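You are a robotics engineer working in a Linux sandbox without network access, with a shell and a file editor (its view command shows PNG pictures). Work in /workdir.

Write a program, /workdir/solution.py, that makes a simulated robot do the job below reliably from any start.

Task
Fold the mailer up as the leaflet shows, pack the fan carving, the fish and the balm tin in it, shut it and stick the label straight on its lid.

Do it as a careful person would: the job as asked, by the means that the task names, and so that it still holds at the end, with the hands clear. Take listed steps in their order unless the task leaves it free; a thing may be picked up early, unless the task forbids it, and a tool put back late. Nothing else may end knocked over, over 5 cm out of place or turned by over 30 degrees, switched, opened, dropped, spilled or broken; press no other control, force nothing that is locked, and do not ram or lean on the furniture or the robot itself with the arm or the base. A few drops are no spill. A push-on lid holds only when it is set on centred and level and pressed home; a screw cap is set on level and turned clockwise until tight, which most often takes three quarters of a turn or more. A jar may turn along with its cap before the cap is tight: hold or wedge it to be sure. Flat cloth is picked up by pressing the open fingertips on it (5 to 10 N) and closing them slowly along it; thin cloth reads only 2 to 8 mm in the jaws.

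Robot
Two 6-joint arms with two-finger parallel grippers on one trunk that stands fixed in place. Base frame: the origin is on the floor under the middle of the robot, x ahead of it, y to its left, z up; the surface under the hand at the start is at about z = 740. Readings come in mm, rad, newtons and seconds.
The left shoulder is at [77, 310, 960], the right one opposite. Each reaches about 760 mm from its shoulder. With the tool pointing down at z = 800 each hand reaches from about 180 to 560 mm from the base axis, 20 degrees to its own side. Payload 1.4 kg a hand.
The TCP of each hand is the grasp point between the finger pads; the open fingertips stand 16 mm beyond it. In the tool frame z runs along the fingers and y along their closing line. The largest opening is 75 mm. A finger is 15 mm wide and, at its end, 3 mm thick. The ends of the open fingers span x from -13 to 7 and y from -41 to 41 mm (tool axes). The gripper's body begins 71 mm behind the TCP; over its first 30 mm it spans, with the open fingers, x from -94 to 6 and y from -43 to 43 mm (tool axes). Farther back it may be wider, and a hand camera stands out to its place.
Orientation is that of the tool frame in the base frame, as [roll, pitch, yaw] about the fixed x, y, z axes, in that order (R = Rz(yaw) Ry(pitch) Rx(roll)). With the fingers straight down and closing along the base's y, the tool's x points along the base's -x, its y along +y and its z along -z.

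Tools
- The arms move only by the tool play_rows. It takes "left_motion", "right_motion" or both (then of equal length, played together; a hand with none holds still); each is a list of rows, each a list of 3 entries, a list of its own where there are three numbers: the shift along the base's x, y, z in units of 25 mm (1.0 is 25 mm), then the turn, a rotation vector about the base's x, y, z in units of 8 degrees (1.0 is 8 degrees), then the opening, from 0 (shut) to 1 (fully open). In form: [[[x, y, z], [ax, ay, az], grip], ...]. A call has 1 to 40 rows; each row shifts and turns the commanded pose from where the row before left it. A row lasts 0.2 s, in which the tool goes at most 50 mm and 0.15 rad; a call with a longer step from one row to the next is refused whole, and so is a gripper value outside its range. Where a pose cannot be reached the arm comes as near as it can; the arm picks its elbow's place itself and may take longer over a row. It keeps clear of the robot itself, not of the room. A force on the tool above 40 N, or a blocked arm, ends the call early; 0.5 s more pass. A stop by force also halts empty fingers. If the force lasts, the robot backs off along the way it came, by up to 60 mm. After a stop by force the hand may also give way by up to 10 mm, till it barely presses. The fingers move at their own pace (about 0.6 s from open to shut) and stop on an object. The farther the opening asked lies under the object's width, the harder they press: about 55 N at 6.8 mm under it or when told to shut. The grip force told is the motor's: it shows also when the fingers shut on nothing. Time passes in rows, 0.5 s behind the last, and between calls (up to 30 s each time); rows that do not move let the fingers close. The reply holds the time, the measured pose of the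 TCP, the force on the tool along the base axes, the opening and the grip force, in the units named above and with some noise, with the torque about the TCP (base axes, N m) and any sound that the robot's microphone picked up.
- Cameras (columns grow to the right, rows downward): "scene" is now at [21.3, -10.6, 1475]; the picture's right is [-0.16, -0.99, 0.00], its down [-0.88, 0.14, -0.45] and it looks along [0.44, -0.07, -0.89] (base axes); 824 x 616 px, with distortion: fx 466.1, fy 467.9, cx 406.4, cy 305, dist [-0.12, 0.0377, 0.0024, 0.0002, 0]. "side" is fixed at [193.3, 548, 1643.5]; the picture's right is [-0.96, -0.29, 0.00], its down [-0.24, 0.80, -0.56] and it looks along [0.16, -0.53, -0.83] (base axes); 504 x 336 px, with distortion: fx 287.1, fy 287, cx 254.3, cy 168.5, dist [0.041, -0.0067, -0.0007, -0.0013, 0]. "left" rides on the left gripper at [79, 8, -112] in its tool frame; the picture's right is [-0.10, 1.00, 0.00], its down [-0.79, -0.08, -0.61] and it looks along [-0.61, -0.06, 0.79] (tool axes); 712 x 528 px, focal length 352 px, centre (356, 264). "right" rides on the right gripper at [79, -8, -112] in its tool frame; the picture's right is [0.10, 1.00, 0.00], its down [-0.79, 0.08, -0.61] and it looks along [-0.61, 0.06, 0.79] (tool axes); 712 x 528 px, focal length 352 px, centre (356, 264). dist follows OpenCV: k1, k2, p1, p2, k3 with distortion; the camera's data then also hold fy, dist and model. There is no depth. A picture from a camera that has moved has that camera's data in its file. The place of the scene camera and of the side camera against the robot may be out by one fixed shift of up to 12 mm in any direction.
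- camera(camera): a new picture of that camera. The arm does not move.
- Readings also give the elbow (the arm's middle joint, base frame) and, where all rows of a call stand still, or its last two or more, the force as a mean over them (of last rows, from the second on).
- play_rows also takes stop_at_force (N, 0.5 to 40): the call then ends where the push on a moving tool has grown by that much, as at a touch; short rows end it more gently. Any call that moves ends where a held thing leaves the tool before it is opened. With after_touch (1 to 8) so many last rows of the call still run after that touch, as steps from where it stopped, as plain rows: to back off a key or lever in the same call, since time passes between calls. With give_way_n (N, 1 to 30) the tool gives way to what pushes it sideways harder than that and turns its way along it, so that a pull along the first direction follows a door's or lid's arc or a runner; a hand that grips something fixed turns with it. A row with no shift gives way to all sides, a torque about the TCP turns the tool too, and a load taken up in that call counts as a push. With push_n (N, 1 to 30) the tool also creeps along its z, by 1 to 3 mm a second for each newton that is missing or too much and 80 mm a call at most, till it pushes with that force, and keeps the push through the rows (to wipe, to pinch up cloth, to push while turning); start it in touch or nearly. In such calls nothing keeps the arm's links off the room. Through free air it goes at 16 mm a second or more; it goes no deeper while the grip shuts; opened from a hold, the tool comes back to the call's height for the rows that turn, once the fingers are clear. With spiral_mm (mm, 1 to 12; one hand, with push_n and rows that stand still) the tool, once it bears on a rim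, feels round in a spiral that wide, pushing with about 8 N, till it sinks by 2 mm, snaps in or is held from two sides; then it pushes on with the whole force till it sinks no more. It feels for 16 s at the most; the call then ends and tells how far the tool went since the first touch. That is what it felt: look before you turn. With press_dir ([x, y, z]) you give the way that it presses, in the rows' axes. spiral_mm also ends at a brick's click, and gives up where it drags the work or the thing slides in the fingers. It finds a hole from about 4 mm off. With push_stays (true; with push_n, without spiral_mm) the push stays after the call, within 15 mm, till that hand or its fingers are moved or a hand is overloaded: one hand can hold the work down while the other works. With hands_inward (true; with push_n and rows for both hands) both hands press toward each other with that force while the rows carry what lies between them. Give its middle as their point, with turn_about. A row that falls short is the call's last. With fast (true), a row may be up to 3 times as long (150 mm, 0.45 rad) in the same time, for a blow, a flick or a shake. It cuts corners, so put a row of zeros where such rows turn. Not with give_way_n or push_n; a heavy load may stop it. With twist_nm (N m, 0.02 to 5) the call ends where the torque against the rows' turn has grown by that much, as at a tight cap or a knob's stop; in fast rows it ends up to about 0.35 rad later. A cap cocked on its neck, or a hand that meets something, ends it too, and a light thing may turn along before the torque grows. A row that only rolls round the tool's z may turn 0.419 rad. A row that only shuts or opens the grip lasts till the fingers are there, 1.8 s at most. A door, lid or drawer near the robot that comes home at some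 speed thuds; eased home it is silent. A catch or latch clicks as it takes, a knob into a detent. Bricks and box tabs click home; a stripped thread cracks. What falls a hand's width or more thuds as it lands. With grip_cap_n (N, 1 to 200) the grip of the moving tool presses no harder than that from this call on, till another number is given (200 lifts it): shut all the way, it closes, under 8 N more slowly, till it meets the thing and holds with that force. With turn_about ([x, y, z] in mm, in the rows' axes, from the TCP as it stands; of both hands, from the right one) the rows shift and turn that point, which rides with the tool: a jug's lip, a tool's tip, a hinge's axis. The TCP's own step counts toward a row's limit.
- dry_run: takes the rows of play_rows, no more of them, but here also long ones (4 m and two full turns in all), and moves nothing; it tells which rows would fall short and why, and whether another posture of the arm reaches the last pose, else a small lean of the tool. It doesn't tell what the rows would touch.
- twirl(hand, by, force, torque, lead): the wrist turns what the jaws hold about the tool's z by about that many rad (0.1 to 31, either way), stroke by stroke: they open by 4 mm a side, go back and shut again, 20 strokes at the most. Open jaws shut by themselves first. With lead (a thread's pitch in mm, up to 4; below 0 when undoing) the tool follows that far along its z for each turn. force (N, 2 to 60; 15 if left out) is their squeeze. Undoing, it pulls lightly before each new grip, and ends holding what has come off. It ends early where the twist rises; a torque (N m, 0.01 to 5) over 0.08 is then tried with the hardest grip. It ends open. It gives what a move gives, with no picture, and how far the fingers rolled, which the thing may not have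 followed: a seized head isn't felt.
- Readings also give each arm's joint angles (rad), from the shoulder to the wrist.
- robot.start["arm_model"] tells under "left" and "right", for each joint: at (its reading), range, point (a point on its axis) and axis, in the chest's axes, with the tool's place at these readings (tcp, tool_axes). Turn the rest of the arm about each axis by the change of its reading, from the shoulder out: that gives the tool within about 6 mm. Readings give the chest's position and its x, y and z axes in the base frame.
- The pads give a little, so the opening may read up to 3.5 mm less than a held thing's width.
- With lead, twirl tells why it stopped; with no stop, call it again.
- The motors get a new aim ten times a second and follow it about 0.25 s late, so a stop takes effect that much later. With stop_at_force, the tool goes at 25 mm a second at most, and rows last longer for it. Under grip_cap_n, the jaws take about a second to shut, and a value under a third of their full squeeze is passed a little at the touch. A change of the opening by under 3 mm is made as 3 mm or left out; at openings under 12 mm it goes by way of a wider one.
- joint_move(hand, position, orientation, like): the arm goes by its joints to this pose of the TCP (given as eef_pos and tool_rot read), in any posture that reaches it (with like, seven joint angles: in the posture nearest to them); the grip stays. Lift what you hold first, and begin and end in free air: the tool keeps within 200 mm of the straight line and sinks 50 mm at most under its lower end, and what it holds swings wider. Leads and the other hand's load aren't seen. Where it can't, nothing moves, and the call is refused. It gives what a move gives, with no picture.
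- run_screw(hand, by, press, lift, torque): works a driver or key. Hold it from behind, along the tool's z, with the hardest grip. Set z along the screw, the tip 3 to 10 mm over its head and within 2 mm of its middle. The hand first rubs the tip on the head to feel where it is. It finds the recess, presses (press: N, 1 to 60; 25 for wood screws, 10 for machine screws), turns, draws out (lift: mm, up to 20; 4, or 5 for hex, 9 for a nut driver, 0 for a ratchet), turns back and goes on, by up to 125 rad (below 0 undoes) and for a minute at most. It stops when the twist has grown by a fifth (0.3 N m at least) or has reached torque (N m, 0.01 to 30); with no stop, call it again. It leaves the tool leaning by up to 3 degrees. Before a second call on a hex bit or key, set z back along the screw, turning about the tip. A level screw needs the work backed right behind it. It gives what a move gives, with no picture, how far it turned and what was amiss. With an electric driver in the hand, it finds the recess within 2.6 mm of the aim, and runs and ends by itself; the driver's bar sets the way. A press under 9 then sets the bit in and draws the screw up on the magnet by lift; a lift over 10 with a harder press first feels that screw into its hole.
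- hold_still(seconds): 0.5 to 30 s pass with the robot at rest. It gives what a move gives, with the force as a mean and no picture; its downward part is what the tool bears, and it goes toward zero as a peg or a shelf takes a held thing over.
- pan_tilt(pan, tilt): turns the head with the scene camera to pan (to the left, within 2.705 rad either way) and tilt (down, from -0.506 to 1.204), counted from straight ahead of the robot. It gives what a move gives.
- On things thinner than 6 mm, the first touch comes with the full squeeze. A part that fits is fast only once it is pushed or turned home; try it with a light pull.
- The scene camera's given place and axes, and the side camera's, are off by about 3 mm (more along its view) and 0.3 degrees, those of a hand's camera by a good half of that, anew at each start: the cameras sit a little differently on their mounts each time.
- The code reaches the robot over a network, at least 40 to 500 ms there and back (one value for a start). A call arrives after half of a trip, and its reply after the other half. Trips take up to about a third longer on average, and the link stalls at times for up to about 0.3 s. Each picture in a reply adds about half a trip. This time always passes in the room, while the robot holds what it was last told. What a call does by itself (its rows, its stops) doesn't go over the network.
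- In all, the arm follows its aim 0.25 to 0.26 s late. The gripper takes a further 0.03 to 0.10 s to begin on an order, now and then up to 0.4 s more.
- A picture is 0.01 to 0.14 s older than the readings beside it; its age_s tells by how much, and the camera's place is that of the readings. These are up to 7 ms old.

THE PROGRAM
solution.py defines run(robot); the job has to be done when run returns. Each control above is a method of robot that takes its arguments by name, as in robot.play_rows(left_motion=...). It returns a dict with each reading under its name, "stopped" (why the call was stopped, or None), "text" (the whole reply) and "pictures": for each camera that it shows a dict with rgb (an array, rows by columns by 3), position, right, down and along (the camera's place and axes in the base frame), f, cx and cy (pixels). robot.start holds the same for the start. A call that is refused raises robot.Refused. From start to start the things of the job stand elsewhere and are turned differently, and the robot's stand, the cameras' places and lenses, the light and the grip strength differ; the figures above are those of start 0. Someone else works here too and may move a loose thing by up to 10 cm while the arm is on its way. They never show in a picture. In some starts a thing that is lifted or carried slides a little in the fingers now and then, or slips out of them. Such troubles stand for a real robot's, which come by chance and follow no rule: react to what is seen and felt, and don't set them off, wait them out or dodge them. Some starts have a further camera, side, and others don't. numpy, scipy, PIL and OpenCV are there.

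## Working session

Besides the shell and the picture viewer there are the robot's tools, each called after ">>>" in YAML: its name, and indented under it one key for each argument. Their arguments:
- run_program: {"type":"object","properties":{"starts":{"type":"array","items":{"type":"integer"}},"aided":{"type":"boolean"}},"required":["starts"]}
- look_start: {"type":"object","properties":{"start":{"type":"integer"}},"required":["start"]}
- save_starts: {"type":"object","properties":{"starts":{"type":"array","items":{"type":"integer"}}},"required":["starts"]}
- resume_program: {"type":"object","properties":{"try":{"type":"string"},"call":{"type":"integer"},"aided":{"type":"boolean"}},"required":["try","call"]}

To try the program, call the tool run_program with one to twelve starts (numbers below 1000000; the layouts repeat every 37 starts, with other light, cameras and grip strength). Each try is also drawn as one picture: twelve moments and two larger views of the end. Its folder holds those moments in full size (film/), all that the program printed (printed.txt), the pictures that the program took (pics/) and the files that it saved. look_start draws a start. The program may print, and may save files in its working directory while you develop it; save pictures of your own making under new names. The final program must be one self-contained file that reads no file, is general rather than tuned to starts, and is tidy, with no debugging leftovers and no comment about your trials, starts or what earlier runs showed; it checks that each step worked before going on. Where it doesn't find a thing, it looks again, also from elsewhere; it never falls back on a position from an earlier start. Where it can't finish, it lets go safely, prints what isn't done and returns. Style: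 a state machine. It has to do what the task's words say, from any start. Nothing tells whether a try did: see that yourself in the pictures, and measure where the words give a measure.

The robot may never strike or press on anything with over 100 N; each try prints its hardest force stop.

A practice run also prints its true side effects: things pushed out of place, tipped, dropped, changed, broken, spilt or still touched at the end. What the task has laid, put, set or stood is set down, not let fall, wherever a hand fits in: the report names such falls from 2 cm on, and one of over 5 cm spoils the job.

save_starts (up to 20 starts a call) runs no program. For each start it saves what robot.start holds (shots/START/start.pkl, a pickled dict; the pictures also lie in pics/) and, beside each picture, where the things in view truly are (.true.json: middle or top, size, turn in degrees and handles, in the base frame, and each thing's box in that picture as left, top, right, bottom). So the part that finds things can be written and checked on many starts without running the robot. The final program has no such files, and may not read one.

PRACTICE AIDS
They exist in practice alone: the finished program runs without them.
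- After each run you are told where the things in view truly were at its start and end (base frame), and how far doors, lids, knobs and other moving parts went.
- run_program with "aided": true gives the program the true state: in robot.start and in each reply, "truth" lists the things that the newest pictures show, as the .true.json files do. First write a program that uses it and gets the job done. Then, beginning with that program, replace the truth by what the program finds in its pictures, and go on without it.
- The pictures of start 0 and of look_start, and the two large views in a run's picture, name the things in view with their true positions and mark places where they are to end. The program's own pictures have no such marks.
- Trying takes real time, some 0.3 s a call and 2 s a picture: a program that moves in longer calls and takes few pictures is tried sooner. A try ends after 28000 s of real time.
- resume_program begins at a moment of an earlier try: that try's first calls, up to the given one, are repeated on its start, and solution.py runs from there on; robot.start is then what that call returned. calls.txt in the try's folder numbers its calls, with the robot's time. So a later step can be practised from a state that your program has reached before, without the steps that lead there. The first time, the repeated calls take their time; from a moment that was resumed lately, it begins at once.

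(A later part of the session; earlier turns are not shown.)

```bash
cd /workdir && cat src/f_moves.py
```

```text
# ---------------------------------------------------------------- folding moves

HALF_DEPTH = 61.5
WALL = 73.0
EAR_HINGE, EAR = 95.0, 57.5
SIDE_HINGE, SIDE_EDGE, ROLL_HINGE = 98.2, 250.0, 175.0
NO_PUSH = (0, 0, 0)


def press_down(hand, force=22, against=(0, 0), height=CARD):
    """Set the fingertips on what lies under them and leave them pressing."""
    hand.sweep([dict(z=height + 9), dict(z=height - 1, speed=4), dict(push=(0, 0, 3 - force)),
                dict(push=(*against, 3 - force))])


def touch_down(hand, height=0.0):
    """Lower the working point till it stays behind its command; give the height at which it rests."""
    hand.sweep([dict(z=height + 14), dict(z=height + 7, speed=4)])
    lag = hand.miss()[2]
    for depth in np.arange(1, 9, 1.3):
        hand.go(z=height - lag - depth, speed=3)
        if hand.miss()[2] > lag + 1.2:
            return hand.where()[2]
    raise Failed('nothing was felt under the fingers')


def on_arc(key, hinge, angle, radius, height=CARD / 2, force=0.0, lead=0.0, **rest):
    """The stance on a flap that is folded up by an angle, pushing toward its hinge and leading round it."""
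    away, up = np.sign(hinge) * np.array([key == 'u', key == 'w', 0]), np.array([0, 0, 1])
    push = -(force * cos(angle) + lead * sin(angle)) * away + (lead * cos(angle) - force * sin(angle)) * up
    return {key: hinge + np.sign(hinge) * radius * cos(angle), 'z': height + radius * sin(angle), 'push': push, **rest}


def lift_by_edge(hand, hinge, length, angle, force=16):
    """Raise a flat flap by the friction of a fingertip against its edge, and let it spring back."""
    hand.go(w=hinge + length + 6, z=20, push=NO_PUSH)
    table = touch_down(hand)
    show(hand, 'table %.1f' % table)
    hand.sweep([dict(w=hinge + length, push=(0, -force, 0), speed=1.2), dict(z=hand.stance['z'] + 7, speed=0.6)]
               + [on_arc('w', hinge, a, length, table + 1.5, force) for a in np.r_[6, np.linspace(11, angle, 9)]])
    show(hand, 'lifted')
    hand.sweep([on_arc('w', hinge, angle - 6, length + 12, table)], speed=8)
    return table


def start_side(hand, box):
    """Bend a side's inner wall up so far that a finger gets under it."""
    hand.fly(box, u=-30, w=SIDE_EDGE, z=70, roll=4, gap=70, finger=OUTER)
    hand.go(u=next((u for u in range(-44, 0, 8) if hand.reaches(u=u - 4, z=-12)), 0), z=45)
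    lift_by_edge(hand, ROLL_HINGE, SIDE_EDGE - ROLL_HINGE, 85)


def crease_ear(hand, box, u):
    """Fold an ear over on its flat wall, so far that it springs back to upright."""
    hand.fly(box, u=u, w=160, z=80, roll=4, pitch=-14 * (u < 0), gap=60, finger=OUTER)
    table = lift_by_edge(hand, EAR_HINGE, EAR, 68)
    hand.sweep([dict(w=160, z=50, roll=15, gap=30), dict(w=158, z=table + 4, roll=22),
                dict(w=140, z=table + 6, speed=8), dict(w=128, z=16, speed=8), dict(w=112, z=28, speed=8),
                dict(w=95, z=38, speed=8)])
    show(hand, 'ear90')
    hand.sweep([on_arc('w', EAR_HINGE, a, 41, roll=25, gap=20) for a in (115, 140, 156, 168)], speed=10, settle=8)
    show(hand, 'ear165')
    hand.sweep([on_arc('w', EAR_HINGE, a, 44) for a in (130, 100, 75)] + [dict(z=90, w=130, roll=10)], speed=16)


def on_back_ear(wall, pitch, up=37, out=30, floor=0):
    """The stance on a back ear, so far up its wall and out from it; wall and floor slope by these angles."""
    height = 2 * HALF_DEPTH * sin(floor) + up * sin(wall) + out * cos(wall)
    return dict(u=HALF_DEPTH * (2 * cos(floor) - 1) + up * cos(wall) - out * sin(wall),
                z=height + CARD / 2 - FINGERTIP_HALF_WIDTH * abs(sin(pitch)), pitch=pitch)


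def grip_back_ear(hand, box, wall, pitch):
    hand.fly(box, w=EAR_HINGE + 3, gap=40, **on_back_ear(wall, pitch, up=60, out=90))
    hand.sweep([dict(speed=16, **on_back_ear(wall, pitch)), dict(w=EAR_HINGE)])
    hand.go(gap=0)
    show(hand, 'ear gripped')


def turn_back_wall(hand, start, end):
    """Take the back wall, by its gripped ear, from one pair of wall and floor slopes to another."""
    lean = hand.stance['pitch'] - start[0]
    hand.sweep([on_back_ear(wall, wall + lean, floor=floor) for wall, floor in np.linspace(start, end, 12)], settle=1)
    show(hand, 'wall turned')


def leave_back_ear(hand, wall):
    hand.go(gap=35, push=NO_PUSH)
    hand.go(**on_back_ear(wall, max(wall - 40, 0), up=70, out=75))


def raise_front_wall(hand, rest):
    """Take the front wall's raised edge on a pad, push the wall upright and pinch it."""
    depth = WALL * sin(rest) - 13

    def by_edge(angle):
        return on_arc('u', -HALF_DEPTH, angle, WALL, CARD / 2 - depth + np.interp(angle, (rest, 60), (0, 4)),
                      3 * cos(angle), (angle - rest) / 15, gap=np.interp(angle, (40, 85), (74, 20)), roll=0)

    hand.sweep([dict(u=-138, gap=74, finger=INNER, speed=25), dict(z=22, speed=14)]
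               + [by_edge(a) for a in np.linspace(rest, 90, 9)], speed=8)
    show(hand, 'front90')
    hand.sweep([dict(u=-HALF_DEPTH + 2, finger=MIDDLE, gap=12), dict(z=40, roll=-1, push=NO_PUSH)], speed=8)
    hand.go(gap=0)
    show(hand, 'front pinched')


def on_inner_wall(outer, bend, radius=45, off=3, **rest):
    """The stance on a side's inner wall when the outer wall slopes and the inner is bent by these angles."""
    slopes = np.array([outer, outer + bend / 2, outer + bend, outer + bend - 90])
    lengths = np.array([WALL, 6.9, radius, off])
    return dict(w=SIDE_HINGE + lengths @ cos(slopes), z=CARD / 2 + lengths @ sin(slopes), **rest)


def lift_side(hand, box):
    """Pinch a side's bent inner wall and draw the outer wall up by it, so that it stays half raised."""
    hand.fly(box, u=-15, w=275, z=110, roll=35, pitch=12, gap=50)
    hand.sweep([dict(w=222, z=34), on_inner_wall(0, 55, 52, 0, gap=14), dict(gap=0)], speed=16)
    show(hand, 'pinched')
    hand.sweep([on_inner_wall(outer, 90 - roll - outer, 52, 0, roll=roll, pitch=12 + outer / 5)
                for outer, roll in np.linspace((10, 29), (78, -12), 8)], speed=16)
    show(hand, 'lifted')
    hand.go(gap=40)
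    hand.sweep([dict(w=125, z=165), dict(w=200, z=150, roll=30, gap=0)])
    show(hand, 'let go')


def roll_side(hand, u=5, pitch=42):
    """Lead a half raised side over the ears and take it between the fingers."""
    hand.sweep([dict(w=195, z=92, u=u, pitch=pitch, finger=INNER, speed=20), on_inner_wall(37, 38, 42), on_inner_wall(55, 50), on_inner_wall(75, 62),
                on_inner_wall(90, 70), on_inner_wall(87, 84, 52, roll=5), dict(gap=74)], speed=12)
    show(hand, 'over')
    arc = [on_inner_wall(89, bend, 52, roll=3) for bend in (100, 112, 125, 140, 155)]
    hand.sweep([dict(stance, gap=outside - stance['w']) for stance, outside in zip(arc, (116, 116, 114, 106, 102))],
               speed=8)
    show(hand, 'straddled')


def lock_side(hand):
    """Squeeze a straddled side shut, then press its tabs home with the palm. Tells whether they clicked."""
    hand.clicks = 0
    hand.sweep([dict(finger=MIDDLE, w=101 - gap / 2, gap=gap, roll=0, z=25) for gap in (28, 22)])
    for _ in range(4):
        hand.go(w=EAR_HINGE, gap=0, settle=3)
        show(hand, 'squeezed')
        if hand.gap < 9.8:
            break
        hand.go(gap=hand.gap + 4)
    hand.sweep([dict(gap=0)], settle=2, grip_cap_n=2)
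    hand.sweep([dict(z=18, push=(0, 0, -force)) for force in (0, 5, 10, 15, 20)], settle=4)
    show(hand, 'pressed')
    hand.sweep([dict(gap=24)], settle=3, grip_cap_n=200)
    show(hand, 'opened')
    hand.go(z=40, push=NO_PUSH)
    return hand.clicks > 0


def drag(hands, box, goal):
    """Slide the flat blank to a goal under the fingertips of both hands."""
    for hand in hands:
        hand.fly(box, u=0, w=135, z=45, gap=30)
        touch_down(hand, CARD)
        spot = hand.mirror * [0, 135, 0]
        hand.go(push=(0, 0, -4))
        hand.stance['push'] = unit(goal.world(spot) - box.world(spot)) @ goal.axes * hand.mirror * 5 - [0, 0, 4]
    hands[0].carry(goal, both=True)
    for hand in hands:
        u, w, _ = hand.where()
        hand.sweep([dict(u=u, w=w, push=NO_PUSH), dict(z=10), dict(z=60)])
```

```bash
cd /workdir && cat src/g_lid.py src/g_pack.py src/h_job.py
```

```text
# ---------------------------------------------------------------- moves for the lid

LID, TUCK, WING_HINGE = 119.8, 67.6, 87.3
RIM = WALL + CARD / 2


def hold_side(hand, box):
    """Take a locked side between the fingers and hold the box down by it."""
    hand.fly(box, u=-25, w=EAR_HINGE, z=115, pitch=18, gap=34)
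    hand.go(z=42, speed=16)
    hand.go(gap=0)
    hand.go(push=(0, 0, -10))
    show(hand, 'holding')


def leave_side(hand):
    hand.go(gap=26, push=NO_PUSH)
    hand.sweep([dict(z=100, u=-35), dict(z=125, u=-50, w=190)])


def fold_wing(hand, box, back):
    """Sweep a wing round with one finger till it lies on the upright lid, and squeeze the two."""
    def on_wing(angle, radius=42):
        u = back - radius * sin(angle) + np.interp(angle, (0, 90), (8, 1.5)) * cos(angle)
        behind = back + np.interp(angle, (0, 90, 140), (14, 12, 2))
        return dict(u=u, w=WING_HINGE + radius * cos(angle) + 1.5 * sin(angle), gap=behind - u)

    hand.fly(box, u=0, w=210, z=150, heading=90, pitch=72, finger=INNER, gap=6)
    hand.sweep([dict(u=back + 25, w=175, z=131), dict(w=WING_HINGE + 42)])
    for angles in (0, 25, 50), (70, 90), (110, 130), (150, 165):
        hand.sweep([on_wing(angle) for angle in angles], speed=10)
        show(hand, 'wing %d' % angles[-1])
    hand.go(u=back - 1, finger=MIDDLE, gap=0, settle=3)
    show(hand, 'wing squeezed')


def leave_wing(hand):
    hand.sweep([dict(u=hand.stance['u'] - 18, gap=50), dict(w=85, u=hand.stance['u'] - 28, gap=74), dict(w=130), dict(w=190, z=170)], speed=14)
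    show(hand, 'wing left')


def on_lid(lid, radius):
    """The place (u, z) on the lid's outer face, so far from its hinge, when it is shut by an angle."""
    return np.array([HALF_DEPTH, RIM]) + radius * np.array([-sin(lid), cos(lid)]) + CARD / 2 * np.array([cos(lid), sin(lid)])


def on_tuck(lid, tuck, radius):
    """The place (u, z) on the tuck flap's outer face, so far from its hinge."""
    return on_lid(lid, LID) - on_lid(lid, 0) + on_lid(lid + tuck, radius)


def at(place, **rest):
    return dict(u=place[0], z=place[1], **rest)


def astride(lid, tuck, down_lid=45, down_tuck=45, **rest):
    """The stance with the inner fingertip on the tuck flap and the outer one on the lid."""
    front = on_tuck(lid, tuck, down_tuck)
    du, dz = on_lid(lid, LID - down_lid) - front
    return at(front, finger=INNER, gap=np.hypot(du, dz), roll=-np.degrees(np.arctan2(dz, du)), **rest)


def start_tuck(hand, box):
    """Pinch the upright tuck flap, bend it forward, and press it on down with the upper finger."""
    hand.fly(box, u=40, w=170, z=280, heading=90, pitch=50, gap=50)
    hand.sweep([dict(u=HALF_DEPTH + 2, w=110, z=280), dict(w=15, z=RIM + LID + 38, pitch=42)], speed=20)
    hand.go(gap=0)
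    show(hand, 'tuck pinched')
    hand.sweep([at(on_tuck(0, angle, 40), roll=-angle, push=(0, 0, -10)) for angle in range(0, 71, 10)])
    show(hand, 'tuck bent')
    hand.sweep([dict(finger=OUTER, gap=40, push=(0, 0, -6))] + [at(on_tuck(0, angle, 40), roll=-60) for angle in (85, 100, 116)], speed=6, settle=10)
    show(hand, 'tuck pressed')
    hand.sweep([at(on_tuck(0, 85, 40)), at(on_tuck(0, 55, 42)), at(on_tuck(0, 55, 90), w=40)], speed=12)
    show(hand, 'tuck left')


def fold_tuck(hand):
    hand.sweep([at(on_tuck(0, 30, 80), finger=INNER, gap=12, w=20, roll=-40), at(on_tuck(0, 35, 56), w=5, roll=0, gap=40)], speed=16)
    for angles in (55, 70), (90, 100), (110,):
        arc = [on_tuck(0, angle, 50) for angle in angles]
        hand.sweep([at(place, gap=HALF_DEPTH + 5 - place[0], push=(0, 0, -5)) for place in arc], speed=8)
        show(hand, 'tuck %d' % angles[-1])


def shut_lid(hand):
    for lids in (0, 15), (30, 42), (52, 58):
        hand.sweep([astride(lid, 114, np.interp(lid, (0, 35, 66), (20, 40, 40)), 48, push=(0, 0, np.interp(lid, (15, 42), (-8, -4))))
                    for lid in lids], speed=8)
        show(hand, 'lid %d' % lids[-1])
    for lid, gap, roll in (62, 54, -15), (70, 66, 0), (80, 70, 5), (90, 70, 5):
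        hand.sweep([at(on_lid(lid, LID - 40), finger=OUTER, gap=gap, roll=roll)], speed=8)
        show(hand, 'lid %d' % lid)
    for force in 10, 15, 20:
        hand.go(push=(0, 0, -force), settle=2)
        show(hand, 'pressed')


def hold_lid(hand, box):
    """Pinch the upright lid across the hinge of a flat wing, and hold the box down by it."""
    hand.fly(box, u=20, w=210, z=165, heading=90, pitch=70, gap=50)
    hand.sweep([dict(u=HALF_DEPTH + 2, w=175), dict(w=70, z=150)], speed=20)
    hand.go(gap=0)
    hand.go(push=(0, 0, -8))
    show(hand, 'lid held')


def overfold_tuck(hand):
    hand.sweep([at(place, gap=HALF_DEPTH + 5 - place[0]) for place in (on_tuck(0, 120, 50), on_tuck(0, 130, 50))], speed=8, settle=5)
    show(hand, 'tuck 130')
    hand.sweep([at(place, gap=HALF_DEPTH + 9 - place[0], push=NO_PUSH) for place in (on_tuck(0, angle, 52) for angle in (110, 90, 65))]
               + [dict(z=260, w=60, gap=30), dict(w=190, z=240, pitch=60)], speed=14)
    show(hand, 'tuck left')


# ---------------------------------------------------------------- moves for the goods

TRAY = 9.0
GOODS = {'fan carving': dict(width=54, place=dict(u=4, w=-41, pitch=31, roll=7)),
         'fish': dict(width=35, place=dict(u=4, w=11, pitch=31)),
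         'balm tin': dict(width=49, place=dict(u=1, w=55, heading=90, pitch=8, roll=-6))}


def pick(hand, spot, width, ground, **lean):
    """Take a thing that lies at a frame across its width, and lift it a little."""
    hand.refer(spot)
    hand.sweep([dict(u=0, w=0, z=ground + 30, **lean), dict(z=ground + 2.5, speed=8)], settle=1)
    show(hand, 'round it')
    hand.sweep([dict(gap=0)], settle=4, grip_cap_n=25)
    show(hand, 'gripped')
    hand.go(z=ground + 32, speed=10)
    show(hand, 'lifted')


def lay(hand, box, place):
    """Carry the held thing over the wall, set it on the floor of the box and let go."""
    hand.refer(box)
    hand.sweep([{'heading': 0, **place, 'u': -5, 'w': 230}, dict(w=170, z=RIM + 15), dict(w=place['w'])])
    show(hand, 'above')
    hand.go(**place)
    hand.sweep([dict(z=CARD + 12), dict(z=CARD + 2, speed=4), dict(push=(0, 0, -2))], speed=16)
    show(hand, 'down')
    hand.sweep([dict(gap=hand.gap + 9, push=NO_PUSH)], settle=2, grip_cap_n=200)
    show(hand, 'open')
    hand.sweep([dict(z=30, speed=8), dict(z=RIM + 25)])
    show(hand, 'out')


# ---------------------------------------------------------------- moves for the label

FEEDER = 75.0
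LID_TOP = RIM + CARD / 2
LABEL_PLACE = 0, -20


def take_label(hand, label):
    """Pinch the label's free end and peel it off its feeder."""
    hand.refer(label)
    hand.sweep([dict(u=-54, w=0, z=80, heading=90, roll=-62, gap=16, speed=14), dict(u=-34, z=76)], speed=6)
    show(hand, 'round label')
    hand.sweep([dict(u=-33, z=79, gap=8), dict(u=-32, z=82, gap=0)], settle=2)
    show(hand, 'pinched')
    hand.sweep([dict(u=-32, z=90), dict(u=-28, z=110), dict(u=-24, z=135), dict(z=170, speed=12)], speed=5)
    show(hand, 'peeled')


def lay_label(hand, spot):
    """Bring the label's far end down on the lid, then its held end."""
    hand.refer(spot)
    hand.sweep([dict(u=-15, w=0, z=127, heading=90, speed=12), dict(u=-24, z=110), dict(u=-29, z=95), dict(u=-31, z=84)], speed=6)
    show(hand, 'laid')


def free_label(hand):
    """Open the fingers and draw the lower one out from under the label."""
    hand.go(finger=INNER, gap=14, settle=3)
    hand.sweep([dict(u=-46, z=84, roll=-55), dict(u=-64, z=86), dict(u=-70, z=130, speed=16)], speed=3)
    show(hand, 'freed')

# ---------------------------------------------------------------- the job

SURVEY = [dict(u=10, w=60, z=130, heading=20, pitch=-10), dict(u=20, w=110, z=110, heading=85),
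          dict(u=10, w=70, z=70, heading=100, roll=-20), dict(u=30, w=120, z=80, heading=65, pitch=20),
          dict(u=20, w=110, z=90, heading=40, roll=25), dict(u=10, w=90, z=80, roll=35),
          dict(u=30, w=50, z=70, pitch=15), dict(u=10, w=0, z=70, heading=-30, roll=-10, pitch=-15)]


class Job:
    """The states of the job. Each does one step, checks it, and names the state that follows."""

    def __init__(self, robot):
        self.robot = robot
        self.left, self.right = self.hands = [Hand(robot, name, robot.start) for name in ('left', 'right')]
        self.left.other, self.right.other = self.right, self.left
        self.box = None
        self.scene_pose = None

    def scene(self):
        view = View(self.robot.camera(camera='scene')['pictures']['scene'])
        if self.scene_pose:
            view.place, view.axes = self.scene_pose
        return view

    def park(self):
        for hand in self.hands:
            hand.park()

    def find_blank(self):
        """Find the blank, and take the scene camera's sight of it as the measure of all places."""
        self.park()
        for pan, tilt in (-0.1, 1.08), (-0.4, 1.0), (0.3, 1.0):
            self.robot.pan_tilt(pan=pan, tilt=tilt)
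            view = self.scene()
            self.box = search_blank(view, Frame(350, 400 * pan), 240, 60, cell=3.0)
            place = view.place
            if len(settle_view(view, self.box, (8, 4, 3), [30, 30, 8, 0.3, 0.3, 5])[0]) > 110:
                self.scene_pose = view.place, view.axes
                return
        raise Failed('the blank is not in sight')

    def locate_blank(self):
        view = self.scene()
        rough = search_blank(view, self.box, 130, 40, cell=3.0)
        if len(settle_view(view, rough, (8, 4, 3), [30, 30, 0, 0, 0, 5])[0]) < 80:
            raise Failed('the blank is not in sight')
        place, axes = self.scene_pose
        back = axes @ view.axes.T
        self.box = Frame(*(place + back @ (rough.origin - view.place))[:2], rough.yaw + turn_of(back)[2])

    def survey(self, hand):
        """Learn an arm's errors from its camera's pictures of the blank."""
        sightings, before = [], self.box
        square = Frame(np.clip(self.box.x, 310, 380), self.box.y)
        for stance in SURVEY:
            hand.fly(square, **stance)
            view = hand.look()
            hide_shut_fingers(view, hand.side)
            carry_view(view, search_blank(view, self.box, 60, 12, blur=2), self.box)
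            if len(settle_view(view, self.box, (15, 8, 4, 3), [30, 30, 30, 8, 8, 8])[0]) > 40:
                sightings.append((view, view.place, view.axes))
                misses = fit_arm(hand, sightings)
        hand.chain.tip = FINGERTIP + np.median([see_fingertips(view) for view, _, _ in sightings], 0)
        hand.fly(self.box, u=0, w=80, z=50, gap=8)
        hand.chain.tip[2] += touch_down(hand, CARD) - CARD + 0.5
        hand.sweep([dict(z=20), dict(z=160, w=100)])
        hand.park()
        self.locate_blank()
        note('survey', len(sightings), misses, hand.chain.offsets, hand.chain.shift, hand.chain.tip, self.box.origin - before.origin)
        if len(sightings) < 5 or np.sort(misses)[4] > 5 or np.linalg.norm(self.box.origin - before.origin) > 2:
            raise Failed(f'the {hand.name} arm is not calibrated')
```

```bash
cd /workdir && cat dev/debug.py dev/p1.py dev/off.py m.py
```

```text
# ======== development harness
import pickle, os, time, traceback, glob
np.set_printoptions(precision=1, suppress=True, linewidth=220)
_out=open('out.txt','w')
def note(*a): print(*[round(x,1) if isinstance(x,(float,np.floating)) else x for x in a],file=_out,flush=True)
SHORT={'front wall':'F','back wall':'B','lid':'L','outer wall':'o','wall top':'t','inner wall':'i','front ear':'fe','back ear':'be','lid wing':'w','tuck flap':'T'}
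def short(n):
    n=n[7:]
    for s in('left ','right '):
        if n.startswith(s): return s[0].upper()+SHORT.get(n[len(s):],n[len(s):])
    return SHORT.get(n,n)
class Spy:
    def __init__(s,r,n=0): s._r=r; s.n=n; s.start=r.start; s.Refused=r.Refused; s.T={}; s.now={}; s.clock=0; s.see(r.start); s.log=[]
    def see(s,rep):
        s.now={**({} if 'left_eef_pos' in rep else s.now),**{t['name']:t for t in rep.get('truth') or []}}; s.T.update(s.now); s.clock=rep.get('clock',s.clock)
    def __getattr__(s,k):
        f=getattr(s._r,k)
        def g(**kw):
            s.n+=1; rep=f(**kw); s.see(rep)
            if rep.get('stopped'): note('  STOP',s.n,rep['stopped'])
            snd={x:rep[x] for x in rep if 'sound' in x or 'heard' in x}
            if snd: note('  SOUND',s.n,snd)
            elif any(w in rep['text'] for w in ('click','thud','crack')): note('  TEXT',s.n,[l for l in rep['text'].split('\n') if any(w in l for w in ('click','thud','crack'))])
            if k=='camera':
                c=kw['camera'];p=rep['pictures'][c];cv2.imwrite(f'c{s.n:03d}_{c}.png',p['rgb'][:,:,::-1]);rep=dict(rep,cam=dict({x:v for x,v in p.items() if x!='rgb'},name=c))
            if k!='dry_run': s.log.append((s.n,k,{x:v for x,v in rep.items() if x!='pictures'}))
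            return rep
        return g
HIDE=[]
def angles(T): return ' '.join(f"{short(n)}={t['now']:.0f}" for n,t in sorted(T.items()) if 'now' in t and abs(t['now'])>0.5 and short(n) not in HIDE)
def hide_sides(): HIDE.extend(a+b for a in 'LR' for b in ('o','t','i','fe','be'))
def show(hand,tag=''):
    m=SPY.T.get('mailer',{})
    note(SPY.n,tag,hand.name[0],'t%.0f'%SPY.clock,'at',hand.where(),'miss',hand.miss(),'F',hand.force,'p%.0f'%np.degrees(np.arctan2(*(hand.chain.true_tcp(hand.joints)[1][[0,2],2]*[1,-1]))),'gap',hand.gap,'|',m.get('centre'),m.get('yaw'),m.get('tilt'),angles(SPY.now))
def snap(c='scene'):
    SPY.camera(camera=c); note(SPY.n,'pic',c,angles(SPY.now))
PIV={'mailer':(0,0),'mailer right outer wall':(0,-98.3),'mailer left outer wall':(0,98.3),'mailer back wall':(61.5,0),'mailer front wall':(-61.5,0)}
def raw_true():
    T=SPY.now if any(n in SPY.now for n in PIV) else {'mailer':SPY.T['mailer']}
    A=np.array([complex(*v) for n,v in PIV.items() if n in T]);B=np.array([complex(*T[n].get('pivot',T[n]['centre'])[:2]) for n in PIV if n in T])
    r=((B-B.mean())*np.conj(A-A.mean())).sum()+sum(3000*(np.exp(1j*np.radians(T[n]['yaw']+90)) if n=='mailer' else complex(*T[n]['axis'][:2])/(-1j*complex(*v)/abs(complex(*v)))) for n,v in PIV.items() if n in T);r/=abs(r);c=B.mean()-r*A.mean()
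    return Frame(c.real,c.imag,np.degrees(np.angle(r)))
def true_box(job):
    t=raw_true();a,b=[Frame(*f) for f in job.dbg]
    return Frame(*b.world(a.local(t.origin))[:2],t.yaw-a.yaw+b.yaw)
def save(job,tag):
    for o in (job,*job.hands): o.robot=None
    d=dict(job.__dict__);H=[{k:v for k,v in dict(h.__dict__,chain=h.chain.__dict__).items() if k!='other'} for h in job.hands]
    for k in('left','right','hands'):d.pop(k)
    enc=lambda d:{k:(('Frame',v.x,v.y,v.yaw) if isinstance(v,Frame) else v) for k,v in d.items()}
    pickle.dump((enc(d),[enc(h) for h in H]),open(f'state_{SPY.n}.pkl','wb'));note('== saved',SPY.n,tag,'t%.0f'%SPY.clock)
    for o in (job,*job.hands): o.robot=SPY
def load(job,blob):
    d,H=pickle.loads(blob)
    dec=lambda d:{k:(Frame(*v[1:]) if isinstance(v,tuple) and v and isinstance(v[0],str) and v[0]=='Frame' else v) for k,v in d.items()}
    job.__dict__.update(dec(d))
    for h,x in zip(job.hands,H): h.chain.__dict__.update(x.pop('chain'));h.__dict__.update(dec(x))
    for o in (job,*job.hands): o.robot=SPY
from scipy.spatial import cKDTree
def _hexa(a,b,n):
    (x0,x1,y0,y1,z0),(X0,X1,Y0,Y1,z1)=a,b
    g=np.stack(np.meshgrid(*[np.linspace(0,1,k) for k in n],indexing='ij'),-1).reshape(-1,3);g=g[((g==0)|(g==1)).any(1)];i,j,k=g.T
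    return np.c_[(x0+(x1-x0)*i)*(1-k)+(X0+(X1-X0)*i)*k,(y0+(y1-y0)*j)*(1-k)+(Y0+(Y1-Y0)*j)*k,z0+(z1-z0)*k]
_FING=_hexa((-9.5,5.5,0,3,16),(-90,5.5,0,22,-58),(12,2,16));_FING=np.r_[_FING,_hexa((-90,5.5,0,22,-58),(-90,5.5,0,22,-71),(10,3,2))]
_BODY=np.r_[_hexa((-94,6,-43,43,-71),(-94,6,-43,43,-88),(10,9,2)),[(-44+33*cos(a),33*sin(a),z) for a in range(0,360,30) for z in range(-90,-170,-15)]]
_BALL=unit(np.random.default_rng(0).normal(size=(60,3)))
def cloud(h,joints,gap):
    tcp,ax=h.chain.true_tcp(joints);f=_FING+[0,gap/2,0]
    cam=np.r_[_BALL[:30]*16+[79,8*h.side,-112],np.linspace([0,0,-112],[79,8*h.side,-112],8)]
    P,S=h.chain.links(joints+h.chain.offsets)[:2];P=P+h.chain.shift
    parts=dict(finger=np.r_[f,f*[1,-1,1]]@ax.T+tcp,body=_BODY@ax.T+tcp,cam=cam@ax.T+tcp,block=np.r_[_BALL*36+P[4]+S[4]*58,_BALL*30+P[4]*.6+P[3]*.4+S[4]*40],wrist=np.r_[_BALL*40+P[4],_BALL*42+P[3],_BALL*35+P[3]*.75+P[2]*.25])
    return np.concatenate(list(parts.values())),np.repeat(list(parts),[len(v) for v in parts.values()])
WORLD={}
def box_dist(P,fr,lo,hi):
    q=fr.local(P);d=np.maximum(lo-q,q-hi);return np.where(d.max(1)>0,np.linalg.norm(np.maximum(d,0),axis=1),d.max(1))
LONG={'front wall':'front','back wall':'back','outer wall':'outer','wall top':'top','inner wall':'inner','lid wing':'wing','tuck flap':'tuck','lid flap':'tuck'}
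def true_angles(T=None):
    A={}
    for n,t in (T or SPY.T).items():
        if 'now' in t:
            n=n[7:]
            for a,b in LONG.items(): n=n.replace(a,b)
            A[n]=t['now']
    return A
def _fill(o):
    o=np.array(o,np.float32);g=np.stack(np.meshgrid(*[np.linspace(a,b,int((b-a)/5)+2) for a,b in zip(o.min(0),o.max(0))]),-1).reshape(-1,2)
    g=np.r_[g[[cv2.pointPolygonTest(o,tuple(map(float,p)),True)>-0.1 for p in g]],o];return np.c_[g,g[:,0]*0]
_PAN={n:_fill(p[3]) for n,p in PANELS.items() if n!='floor'}
def card_cloud():
    ps=fold(true_box(JOB),true_angles());return np.concatenate([p@ps[n][0].T+ps[n][1] for n,p in _PAN.items()]),np.repeat(list(_PAN),[len(p) for p in _PAN.values()])
_play=Hand.play
def play(h,steps,other=(),**o):
    Q,qn=cloud(h.other,h.other.joints,h.other.gap);tree=cKDTree(Q);best={}
    if WORLD and 'mailer' in SPY.now: C,cn=card_cloud();ct=cKDTree(C)
    else: ct=None
    for k,(j,g,_) in enumerate(steps):
        P,pn=cloud(h,j,g);d,i=tree.query(P,distance_upper_bound=40);m=d.argmin()
        c={'hand':(d[m],k,pn[m],qn[min(i[m],len(qn)-1)])}
        for n,b in WORLD.items(): d=box_dist(P,*b);c[n]=(d.min(),k,pn[d.argmin()])
        d=np.where(pn!='finger',P[:,2]-TABLE,99);c['table']=(d.min(),k,pn[d.argmin()])
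        if ct: far=np.linalg.norm(P-P[np.r_[0,len(_FING)]].mean(0),axis=1)>np.hypot(62,g/2);d,i=ct.query(P[far],distance_upper_bound=20);m=d.argmin();c['card']=(d[m]+7,k,pn[far][m],cn[min(i[m],len(cn)-1)])
        for n,v in c.items(): best[n]=min(best.get(n,v),v)
    for n,v in best.items():
        if v[0]<(7.9 if n=="card" else 12) and not(other and n=='hand'): note('  NEAR',SPY.n+2,h.name,n,'%.0f'%v[0],'step %d/%d'%(v[1],len(steps)),*v[2:])
    _play(h,steps,other,**o)
Hand.play=play
def set_world(job):
    a,b=[Frame(*f) for f in job.dbg];T=job.__dict__.setdefault('things',THINGS)
    fr=lambda n:Frame(*b.world(a.local(T[n]['centre']))[:2],T[n]['yaw']+90)
    if 'label' in T: WORLD['feeder']=fr('label'),np.array([-20,-59,0]),np.array([100,59,75]);WORLD['label']=fr('label'),np.array([-45,-30,72]),np.array([45,30,76])
    if 'fish' in T: WORLD['tray']=fr('fish'),np.array([-125,-65,0]),np.array([125,65,9])
def run(robot):
    global SPY,JOB
    SPY=Spy(robot,RESUME_N)
    if 'left_eef_pos' not in SPY.start: SPY.start=SPY.hold_still(seconds=0.5)
    JOB=job=Job(SPY)
    if RESUME: load(job,RESUME);set_world(job)
    else: job.things=dict(SPY.T)
    try: experiment(job)
    except Exception: note(traceback.format_exc()[-900:]);snap()
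    pickle.dump(SPY.log,open('log.pkl','wb'))
def err(job,b):
    t=true_box(job);note('   box err',b.local(t.origin)[:2],t.yaw-b.yaw)
def level(hand):
    hand.sweep([dict(z=12),dict(z=2,speed=3),dict(push=(0,0,-4))]);show(hand,'touch')
    hand.chain.tip[2]+=hand.where()[2]-CARD+0.7
def ang(n): return next((t['now'] for k,t in SPY.now.items() if 'now' in t and short(k)==n),np.nan)
def allang(): note([(short(n),t['now']) for n,t in SPY.now.items() if 'now' in t])
def pipeline(job,steps):
    names=[f.__name__ for f in steps];done=getattr(job,'done',None)
    for f in steps[names.index(done)+1 if done else 0:]:
        f(job,*job.hands);job.done=f.__name__;save(job,job.done)
def true_thing(job,n):
    a,b=[Frame(*f) for f in job.dbg];t=SPY.T[n];return Frame(*b.world(a.local(t['centre']))[:2],t['yaw']+90)
def thing(n): t=SPY.now.get(n,{});note('   ',n,{k:v for k,v in t.items() if k not in('name','size','box')})

def loc(job,tag='',cams=('left','right')):
    n=SPY.n+1
    for c in ('scene',*[c for c in cams if not getattr(job,c).parked]): SPY.camera(camera=c)
    b=true_box(job);old=job.box;job.box=b
    note(n,'LOC',tag,'%.0f %.0f %.0f'%(b.x,b.y,b.yaw),'moved',old.local(b.origin)[:2],angles(SPY.now))
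    SPY.log.append((n,'loc',dict(tag=tag,box=(b.x,b.y,b.yaw),old=(old.x,old.y,old.yaw),now=true_angles(SPY.now),all=true_angles(),truth=dict(SPY.T),fresh=list(SPY.now),dbg=job.dbg,scene_pose=job.scene_pose,
        hands=[dict(joints=h.joints,gap=h.gap,tcp=h.tcp,axes=h.axes,chain=pickle.loads(pickle.dumps(h.chain.__dict__))) for h in job.hands])))
    return b
def surveyed(job,L,R):
    job.find_blank();t=raw_true();job.dbg=[(f.x,f.y,f.yaw) for f in (t,job.box)];set_world(job)
    for H in job.hands: job.survey(H)
def dragged(job,L,R):
    goal=Frame(np.clip(job.box.x,303,345),job.box.y+5,0)
    for k in range(4):
        b=loc(job,'drag',())
        if k and abs(b.yaw)<5 and np.linalg.norm(b.origin-goal.origin)<15: break
        drag(job.hands,b,goal);err(job,goal);note(L.chain.tip,R.chain.tip)
def need(low,*names):
    a=true_angles();v=sum(a.get(n,0) for n in names)
    if v<low and all(n in true_angles(SPY.now) for n in names): raise Failed(f'{names} only {v}')
def ears(job,L,R):
    for H,W in ((L,R),(R,L)):
        b=job.box;W.fly(b,u=0,w=200,z=110)
        H.fly(b,u=-15,w=48,z=90,heading=85,pitch=30,gap=74);press_down(H,20,(0,-4))
        start_side(W,loc(job,'held',()));W.go(z=105,w=205,u=-20)
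        b=loc(job,'started',(W.name,));need(22,W.name+' inner',W.name+' top')
        crease_ear(W,b,-84);show(W,'ear done')
        W.go(w=170,z=105,u=0,pitch=0);H.sweep([dict(push=NO_PUSH),dict(z=20),dict(u=45)]);press_down(H,20,(0,-4))
        b=loc(job,'front ear',(W.name,));need(75,W.name+' front ear')
        crease_ear(W,b,88);show(W,'ear done')
        H.sweep([dict(push=NO_PUSH),dict(z=90),dict(w=120)]);loc(job,'back ear',());need(75,W.name+' back ear')
    R.go(w=180,z=130,heading=20,pitch=0)
def relay(job,L,R):
    b=loc(job,'ears',())
    grip_back_ear(L,b,0,6)
    turn_back_wall(L,(0,0),(20,2))
    L.carry(Frame(max(b.x,345),b.y+5,0))
    turn_back_wall(L,(20,2),(42,1))
    grip_back_ear(R,loc(job,'relay',()),41,3);leave_back_ear(L,40);L.go(w=170,u=0,z=150,pitch=10)
    R.carry(Frame(374,b.y+10,0))
def pinched(job,L,R):
    L.fly(loc(job,'carried',()),u=-102,w=60,z=100,heading=90,pitch=16,gap=30);press_down(L,12)
    turn_back_wall(R,(41,1),(88,68));turn_back_wall(R,(88,68),(58,30))
    L.sweep([dict(push=NO_PUSH),dict(z=55)])
    turn_back_wall(R,(58,30),(45,0))
    R.go(push=(-2,0,-8))
    L.frame=loc(job,'tilted',('left',))
    raise_front_wall(L,28)
def pinned(job,L,R):
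    R.frame=loc(job,'front up',());R.go(push=NO_PUSH)
    turn_back_wall(R,(45,0),(90,0))
    R.go(push=(-3,0,-8));show(R,'pin')
    L.go(gap=40);L.sweep([dict(z=110),dict(w=150,z=130,gap=0)]);show(R)
def lifted(job,L,R): lift_side(L,loc(job,'pinned',()))
def locked(job,L,R):
    L.frame=loc(job,'lifted',());roll_side(L);assert lock_side(L)
    L.go(z=110,pitch=30)
def swapped(job,L,R):
    b=loc(job,'locked',());hold_side(L,b)
    R.go(gap=16,push=NO_PUSH);R.sweep([dict(z=85,u=20,pitch=42),dict(w=200,z=150,pitch=12,u=-15)])
    L.go(push=NO_PUSH);L.carry(Frame(350,b.y+70,0));L.go(push=(0,0,-10))
def lifted2(job,L,R): lift_side(R,loc(job,'swapped',()))
def locked2(job,L,R):
    R.frame=loc(job,'lifted2',());roll_side(R);assert lock_side(R)
    R.go(z=110,pitch=30);R.go(u=-50,w=190,z=125,pitch=18)
    b=loc(job,'locked2',())
    L.go(push=NO_PUSH);L.carry(Frame(350,max(b.y-70,-110),0));leave_side(L);R.park()
def packed(job,L,R):
    L.park()
    for n,g in GOODS.items():
        b=loc(job,'pack',())
        p=g['place'];s=true_thing(job,n)
        L.fly(s,u=0,w=25,z=80,heading=90,pitch=p['pitch'],roll=p.get('roll',0),gap=min(g['width']+24,74));loc(job,'over '+n);thing(n)
        pick(L,true_thing(job,n),g['width'],TRAY);thing(n)
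        lay(L,b,p);thing(n)
        L.sweep([dict(u=-8),dict(w=250)])
def placed(job,L,R):
    b=loc(job,'packed',());hold_side(L,b);L.go(push=NO_PUSH);L.carry(Frame(352,np.clip(b.y+40,-45,20),0));leave_side(L)
def tucked(job,L,R):
    hold_lid(L,loc(job,'placed',()));start_tuck(R,loc(job,'lid held',()))
    R.frame=loc(job,'tuck started',());fold_tuck(R);overfold_tuck(R)
def wings(job,L,R):
    fold_wing(R,loc(job,'tucked',()),62);R.go(push=(0,0,-8))
    L.go(gap=30,push=NO_PUSH);L.go(w=190,z=165)
    fold_wing(L,loc(job,'wing',()),62)
    leave_wing(L);R.go(push=NO_PUSH);leave_wing(R)
def shut(job,L,R):
    R.frame=loc(job,'wings',());R.go(z=265,pitch=42,gap=12,w=160);fold_tuck(R)
    shut_lid(R);R.go(push=NO_PUSH);R.go(z=130,speed=8);show(R);R.go(w=150);L.go(pitch=30,u=0);R.park()
def peeled(job,L,R):
    loc(job,'shut',())
    R.fly(true_thing(job,'label'),u=-70,w=0,z=120,heading=90,roll=-55,gap=16);loc(job,'label',('right',));thing('label')
    take_label(R,true_thing(job,'label'));thing('label')
def stuck(job,L,R):
    s=job.box.moved(*LABEL_PLACE,0)
    R.fly(s,u=-15,w=0,z=165,heading=90,roll=-60);s=loc(job,'label held',('right',)).moved(*LABEL_PLACE,0);thing('label')
    lay_label(R,s);thing('label')
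    L.fly(s,u=20,w=80,z=150,heading=90,pitch=30,gap=8);L.go(w=0,z=100);press_down(L,14,height=LID_TOP)
    free_label(R);thing('label');R.go(w=120,z=160,u=-30);R.park()
    L.sweep([dict(push=NO_PUSH),dict(z=100)]);thing('label')
    for u,w,g in ((0,0,66),(0,-18,70),(0,18,70),(0,0,24)):
        L.go(u=u,w=w,gap=g);press_down(L,12,height=LID_TOP);L.sweep([dict(push=NO_PUSH),dict(z=92)])
    L.go(z=150,w=100);L.park();loc(job,'end');thing('label');note('END',job.box.local(true_thing(job,'label').origin),true_thing(job,'label').yaw-job.box.yaw)
def experiment(job): pipeline(job,[surveyed,dragged,ears,relay,pinched,pinned,lifted,locked,swapped,lifted2,locked2,packed,placed,tucked,wings,shut,peeled,stuck])
import glob
exec(''.join(open(f).read() for f in sorted(glob.glob('/workdir/src/*.py'))))
np.set_printoptions(precision=0,suppress=True,linewidth=200)
import pickle
st=pickle.load(open('/workdir/shots/0/start.pkl','rb'))
L,R=[Hand(None,n,st) for n in ('left','right')]
def tr(h,fr,**s):
    s={**Hand.PLAIN,**s};j=h.joints_at(fr,s)
    axes=(fr.axes@turn([0,0,-h.side*s['heading']])@turn([-h.side*s['roll'],0,0])@turn([0,-s['pitch'],0])@DOWN)
    return round(float(np.linalg.norm(turn_of(h.chain.true_tcp(j)[1]@axes.T)))),j
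#!/usr/bin/env python3
# montage: m.py [-w width] [-c cols] [-r x0,y0,x1,y1] files
import sys,cv2,numpy as np,argparse,os
p=argparse.ArgumentParser();p.add_argument('-w',type=int,default=520);p.add_argument('-c',type=int,default=3);p.add_argument('-r');p.add_argument('-o',default='/tmp/m.jpg');p.add_argument('f',nargs='+');a=p.parse_args()
ims=[]
for f in a.f:
    im=cv2.imread(f)
    if a.r and ('scene' in f or 'film' in f):
        x0,y0,x1,y1=map(int,a.r.split(','));im=im[y0:y1,x0:x1]
    h=a.w*3//4
    s=min(a.w/im.shape[1],h/im.shape[0])
    im=cv2.resize(im,None,fx=s,fy=s,interpolation=cv2.INTER_AREA if s<1 else cv2.INTER_CUBIC)
    c=np.zeros((h,a.w,3),np.uint8);c[:im.shape[0],:im.shape[1]]=im[:h,:a.w]
    cv2.putText(c,os.path.basename(f)[:-4],(3,14),0,0.5,(0,0,0),3);cv2.putText(c,os.path.basename(f)[:-4],(3,14),0,0.5,(0,255,255),1)
    ims.append(c)
while len(ims)%a.c: ims.append(ims[0]*0)
cv2.imwrite(a.o,np.vstack([np.hstack(ims[i:i+a.c]) for i in range(0,len(ims),a.c)]),[1,90])
```

View /workdir/start0/pics/000_scene.png

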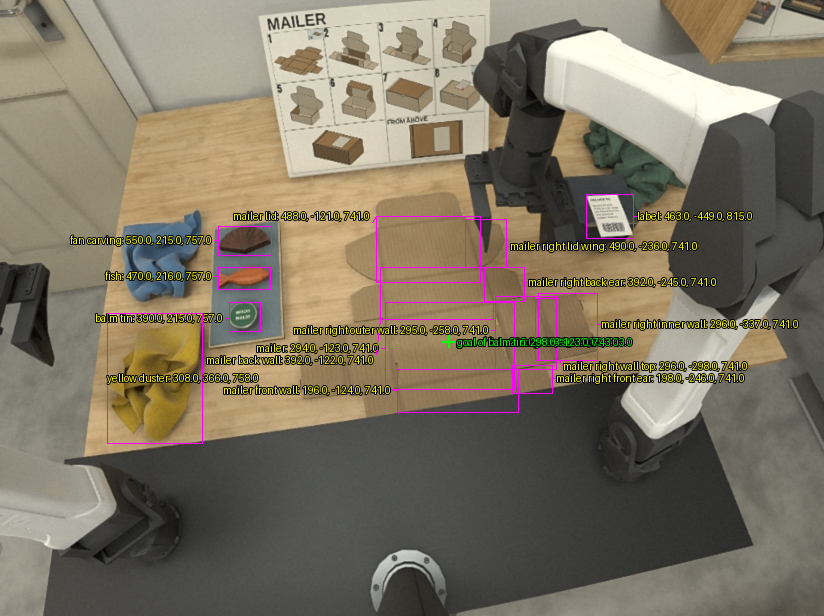

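```bash
cd /workdir && ls runs | tail -30 && cat runs/075_start23/out.txt | cut -c1-230 && cat o.sh
```

```text
054_start28
055_start28
056_start28
057_start28
058_start28
059_start28
060_start28
061_start28
062_start28
063_start28
064_start28
065_start28
066_start28
067_start28
068_start28
069_start28
070_start28
071_start20
071_start22
071_start23
071_start26
072_start23
073_start23
074_start23
075_start17
075_start19
075_start20
075_start22
075_start23
075_start26
survey 8 [1.8 2.1 3.  1.2 3.1 1.5 2.6 4.2] [-0.6 -0.7  2.1 -6.2  2.   1.7] [-5.8 -0.1  8.6] [-1.3  1.  19.2] [-0. -0.  0.]
survey 8 [2.3 2.9 3.1 1.8 3.6 1.9 2.2 3.2] [-0.3  0.5  0.2 -6.2  0.6 -0.2] [-11.5   3.5   4. ] [-0.5  1.  14.1] [-0.  0.  0.]
== saved 82 surveyed t83
83 LOC drag 314 -19 -3 moved [ 0. -0.] 
   box err [ 1.  -4.1] -2.4
[-1.3  1.  19.2] [-0.5  1.  14.1]
110 LOC drag 315 -18 -2 moved [0.9 1. ] 
== saved 110 dragged t103
117 LOC held 315 -18 -2 moved [0. 0.] 
130 table -0.0 r t119 at [-46. 255.  -0.] miss [-2.  -1.   2.7] F [ 0.   0.8 13.2] p-0 gap 70.0 | [306.0, -22.0, 741.0] -92.0 0 
132 lifted r t125 at [-37.9 179.7  72.6] miss [ 6.1 -1.8 -3.6] F [-3.5 -2.2  0.2] p2 gap 70.4 | [306.0, -22.0, 741.0] -92.0 0 Ro=1 Rt=-1
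137 LOC started 315 -18 -3 moved [ 0.4 -0.4] Ro=1 Rt=-1
relay,pinched,pinned,lifted,locked,swapped,lifted2,locked2,packed,placed,tucked,wings,shut,peeled,stuck])
                         ~~~~~~~~^^^^^^^^^^^^^^^^^^^^^^^^^^^^^^^^^^^^^^^^^^^^^^^^^^^^^^^^^^^^^^^^^^^^^^^^^^^^^^^^^^^^^^^^^^^^^^^^^^^^^^^^^^^^^^^^^^^^^^^^^^^^^^^^^^^^^
  File "solution.py", line 1109, in pipeline
    f(job,*job.hands);job.done=f.__name__;save(job,job.done)
    ~^^^^^^^^^^^^^^^^
  File "solution.py", line 1140, in ears
    b=loc(job,'started',(W.name,));need(22,W.name+' inner',W.name+' top')
                                   ~~~~^^^^^^^^^^^^^^^^^^^^^^^^^^^^^^^^^^
  File "solution.py", line 1134, in need
    if v<low and all(n in true_angles(SPY.now) for n in names): raise Failed(f'{names} only {v}')
                                                                ^^^^^^^^^^^^^^^^^^^^^^^^^^^^^^^^^
<run_path>.Failed: ('right inner', 'right top') only -1.0999999999999999

139 pic scene Ro=1 Rt=-1
#!/bin/bash
# o.sh [n last pictures]
d=$(ls -d /workdir/runs/* | tail -1); echo $d; date +%T; cat $d/out.txt
python3 /workdir/m.py -w ${2:-480} -r 200,130,680,490 $(ls $d/c[0-9]*.png | tail -${1:-6})
```

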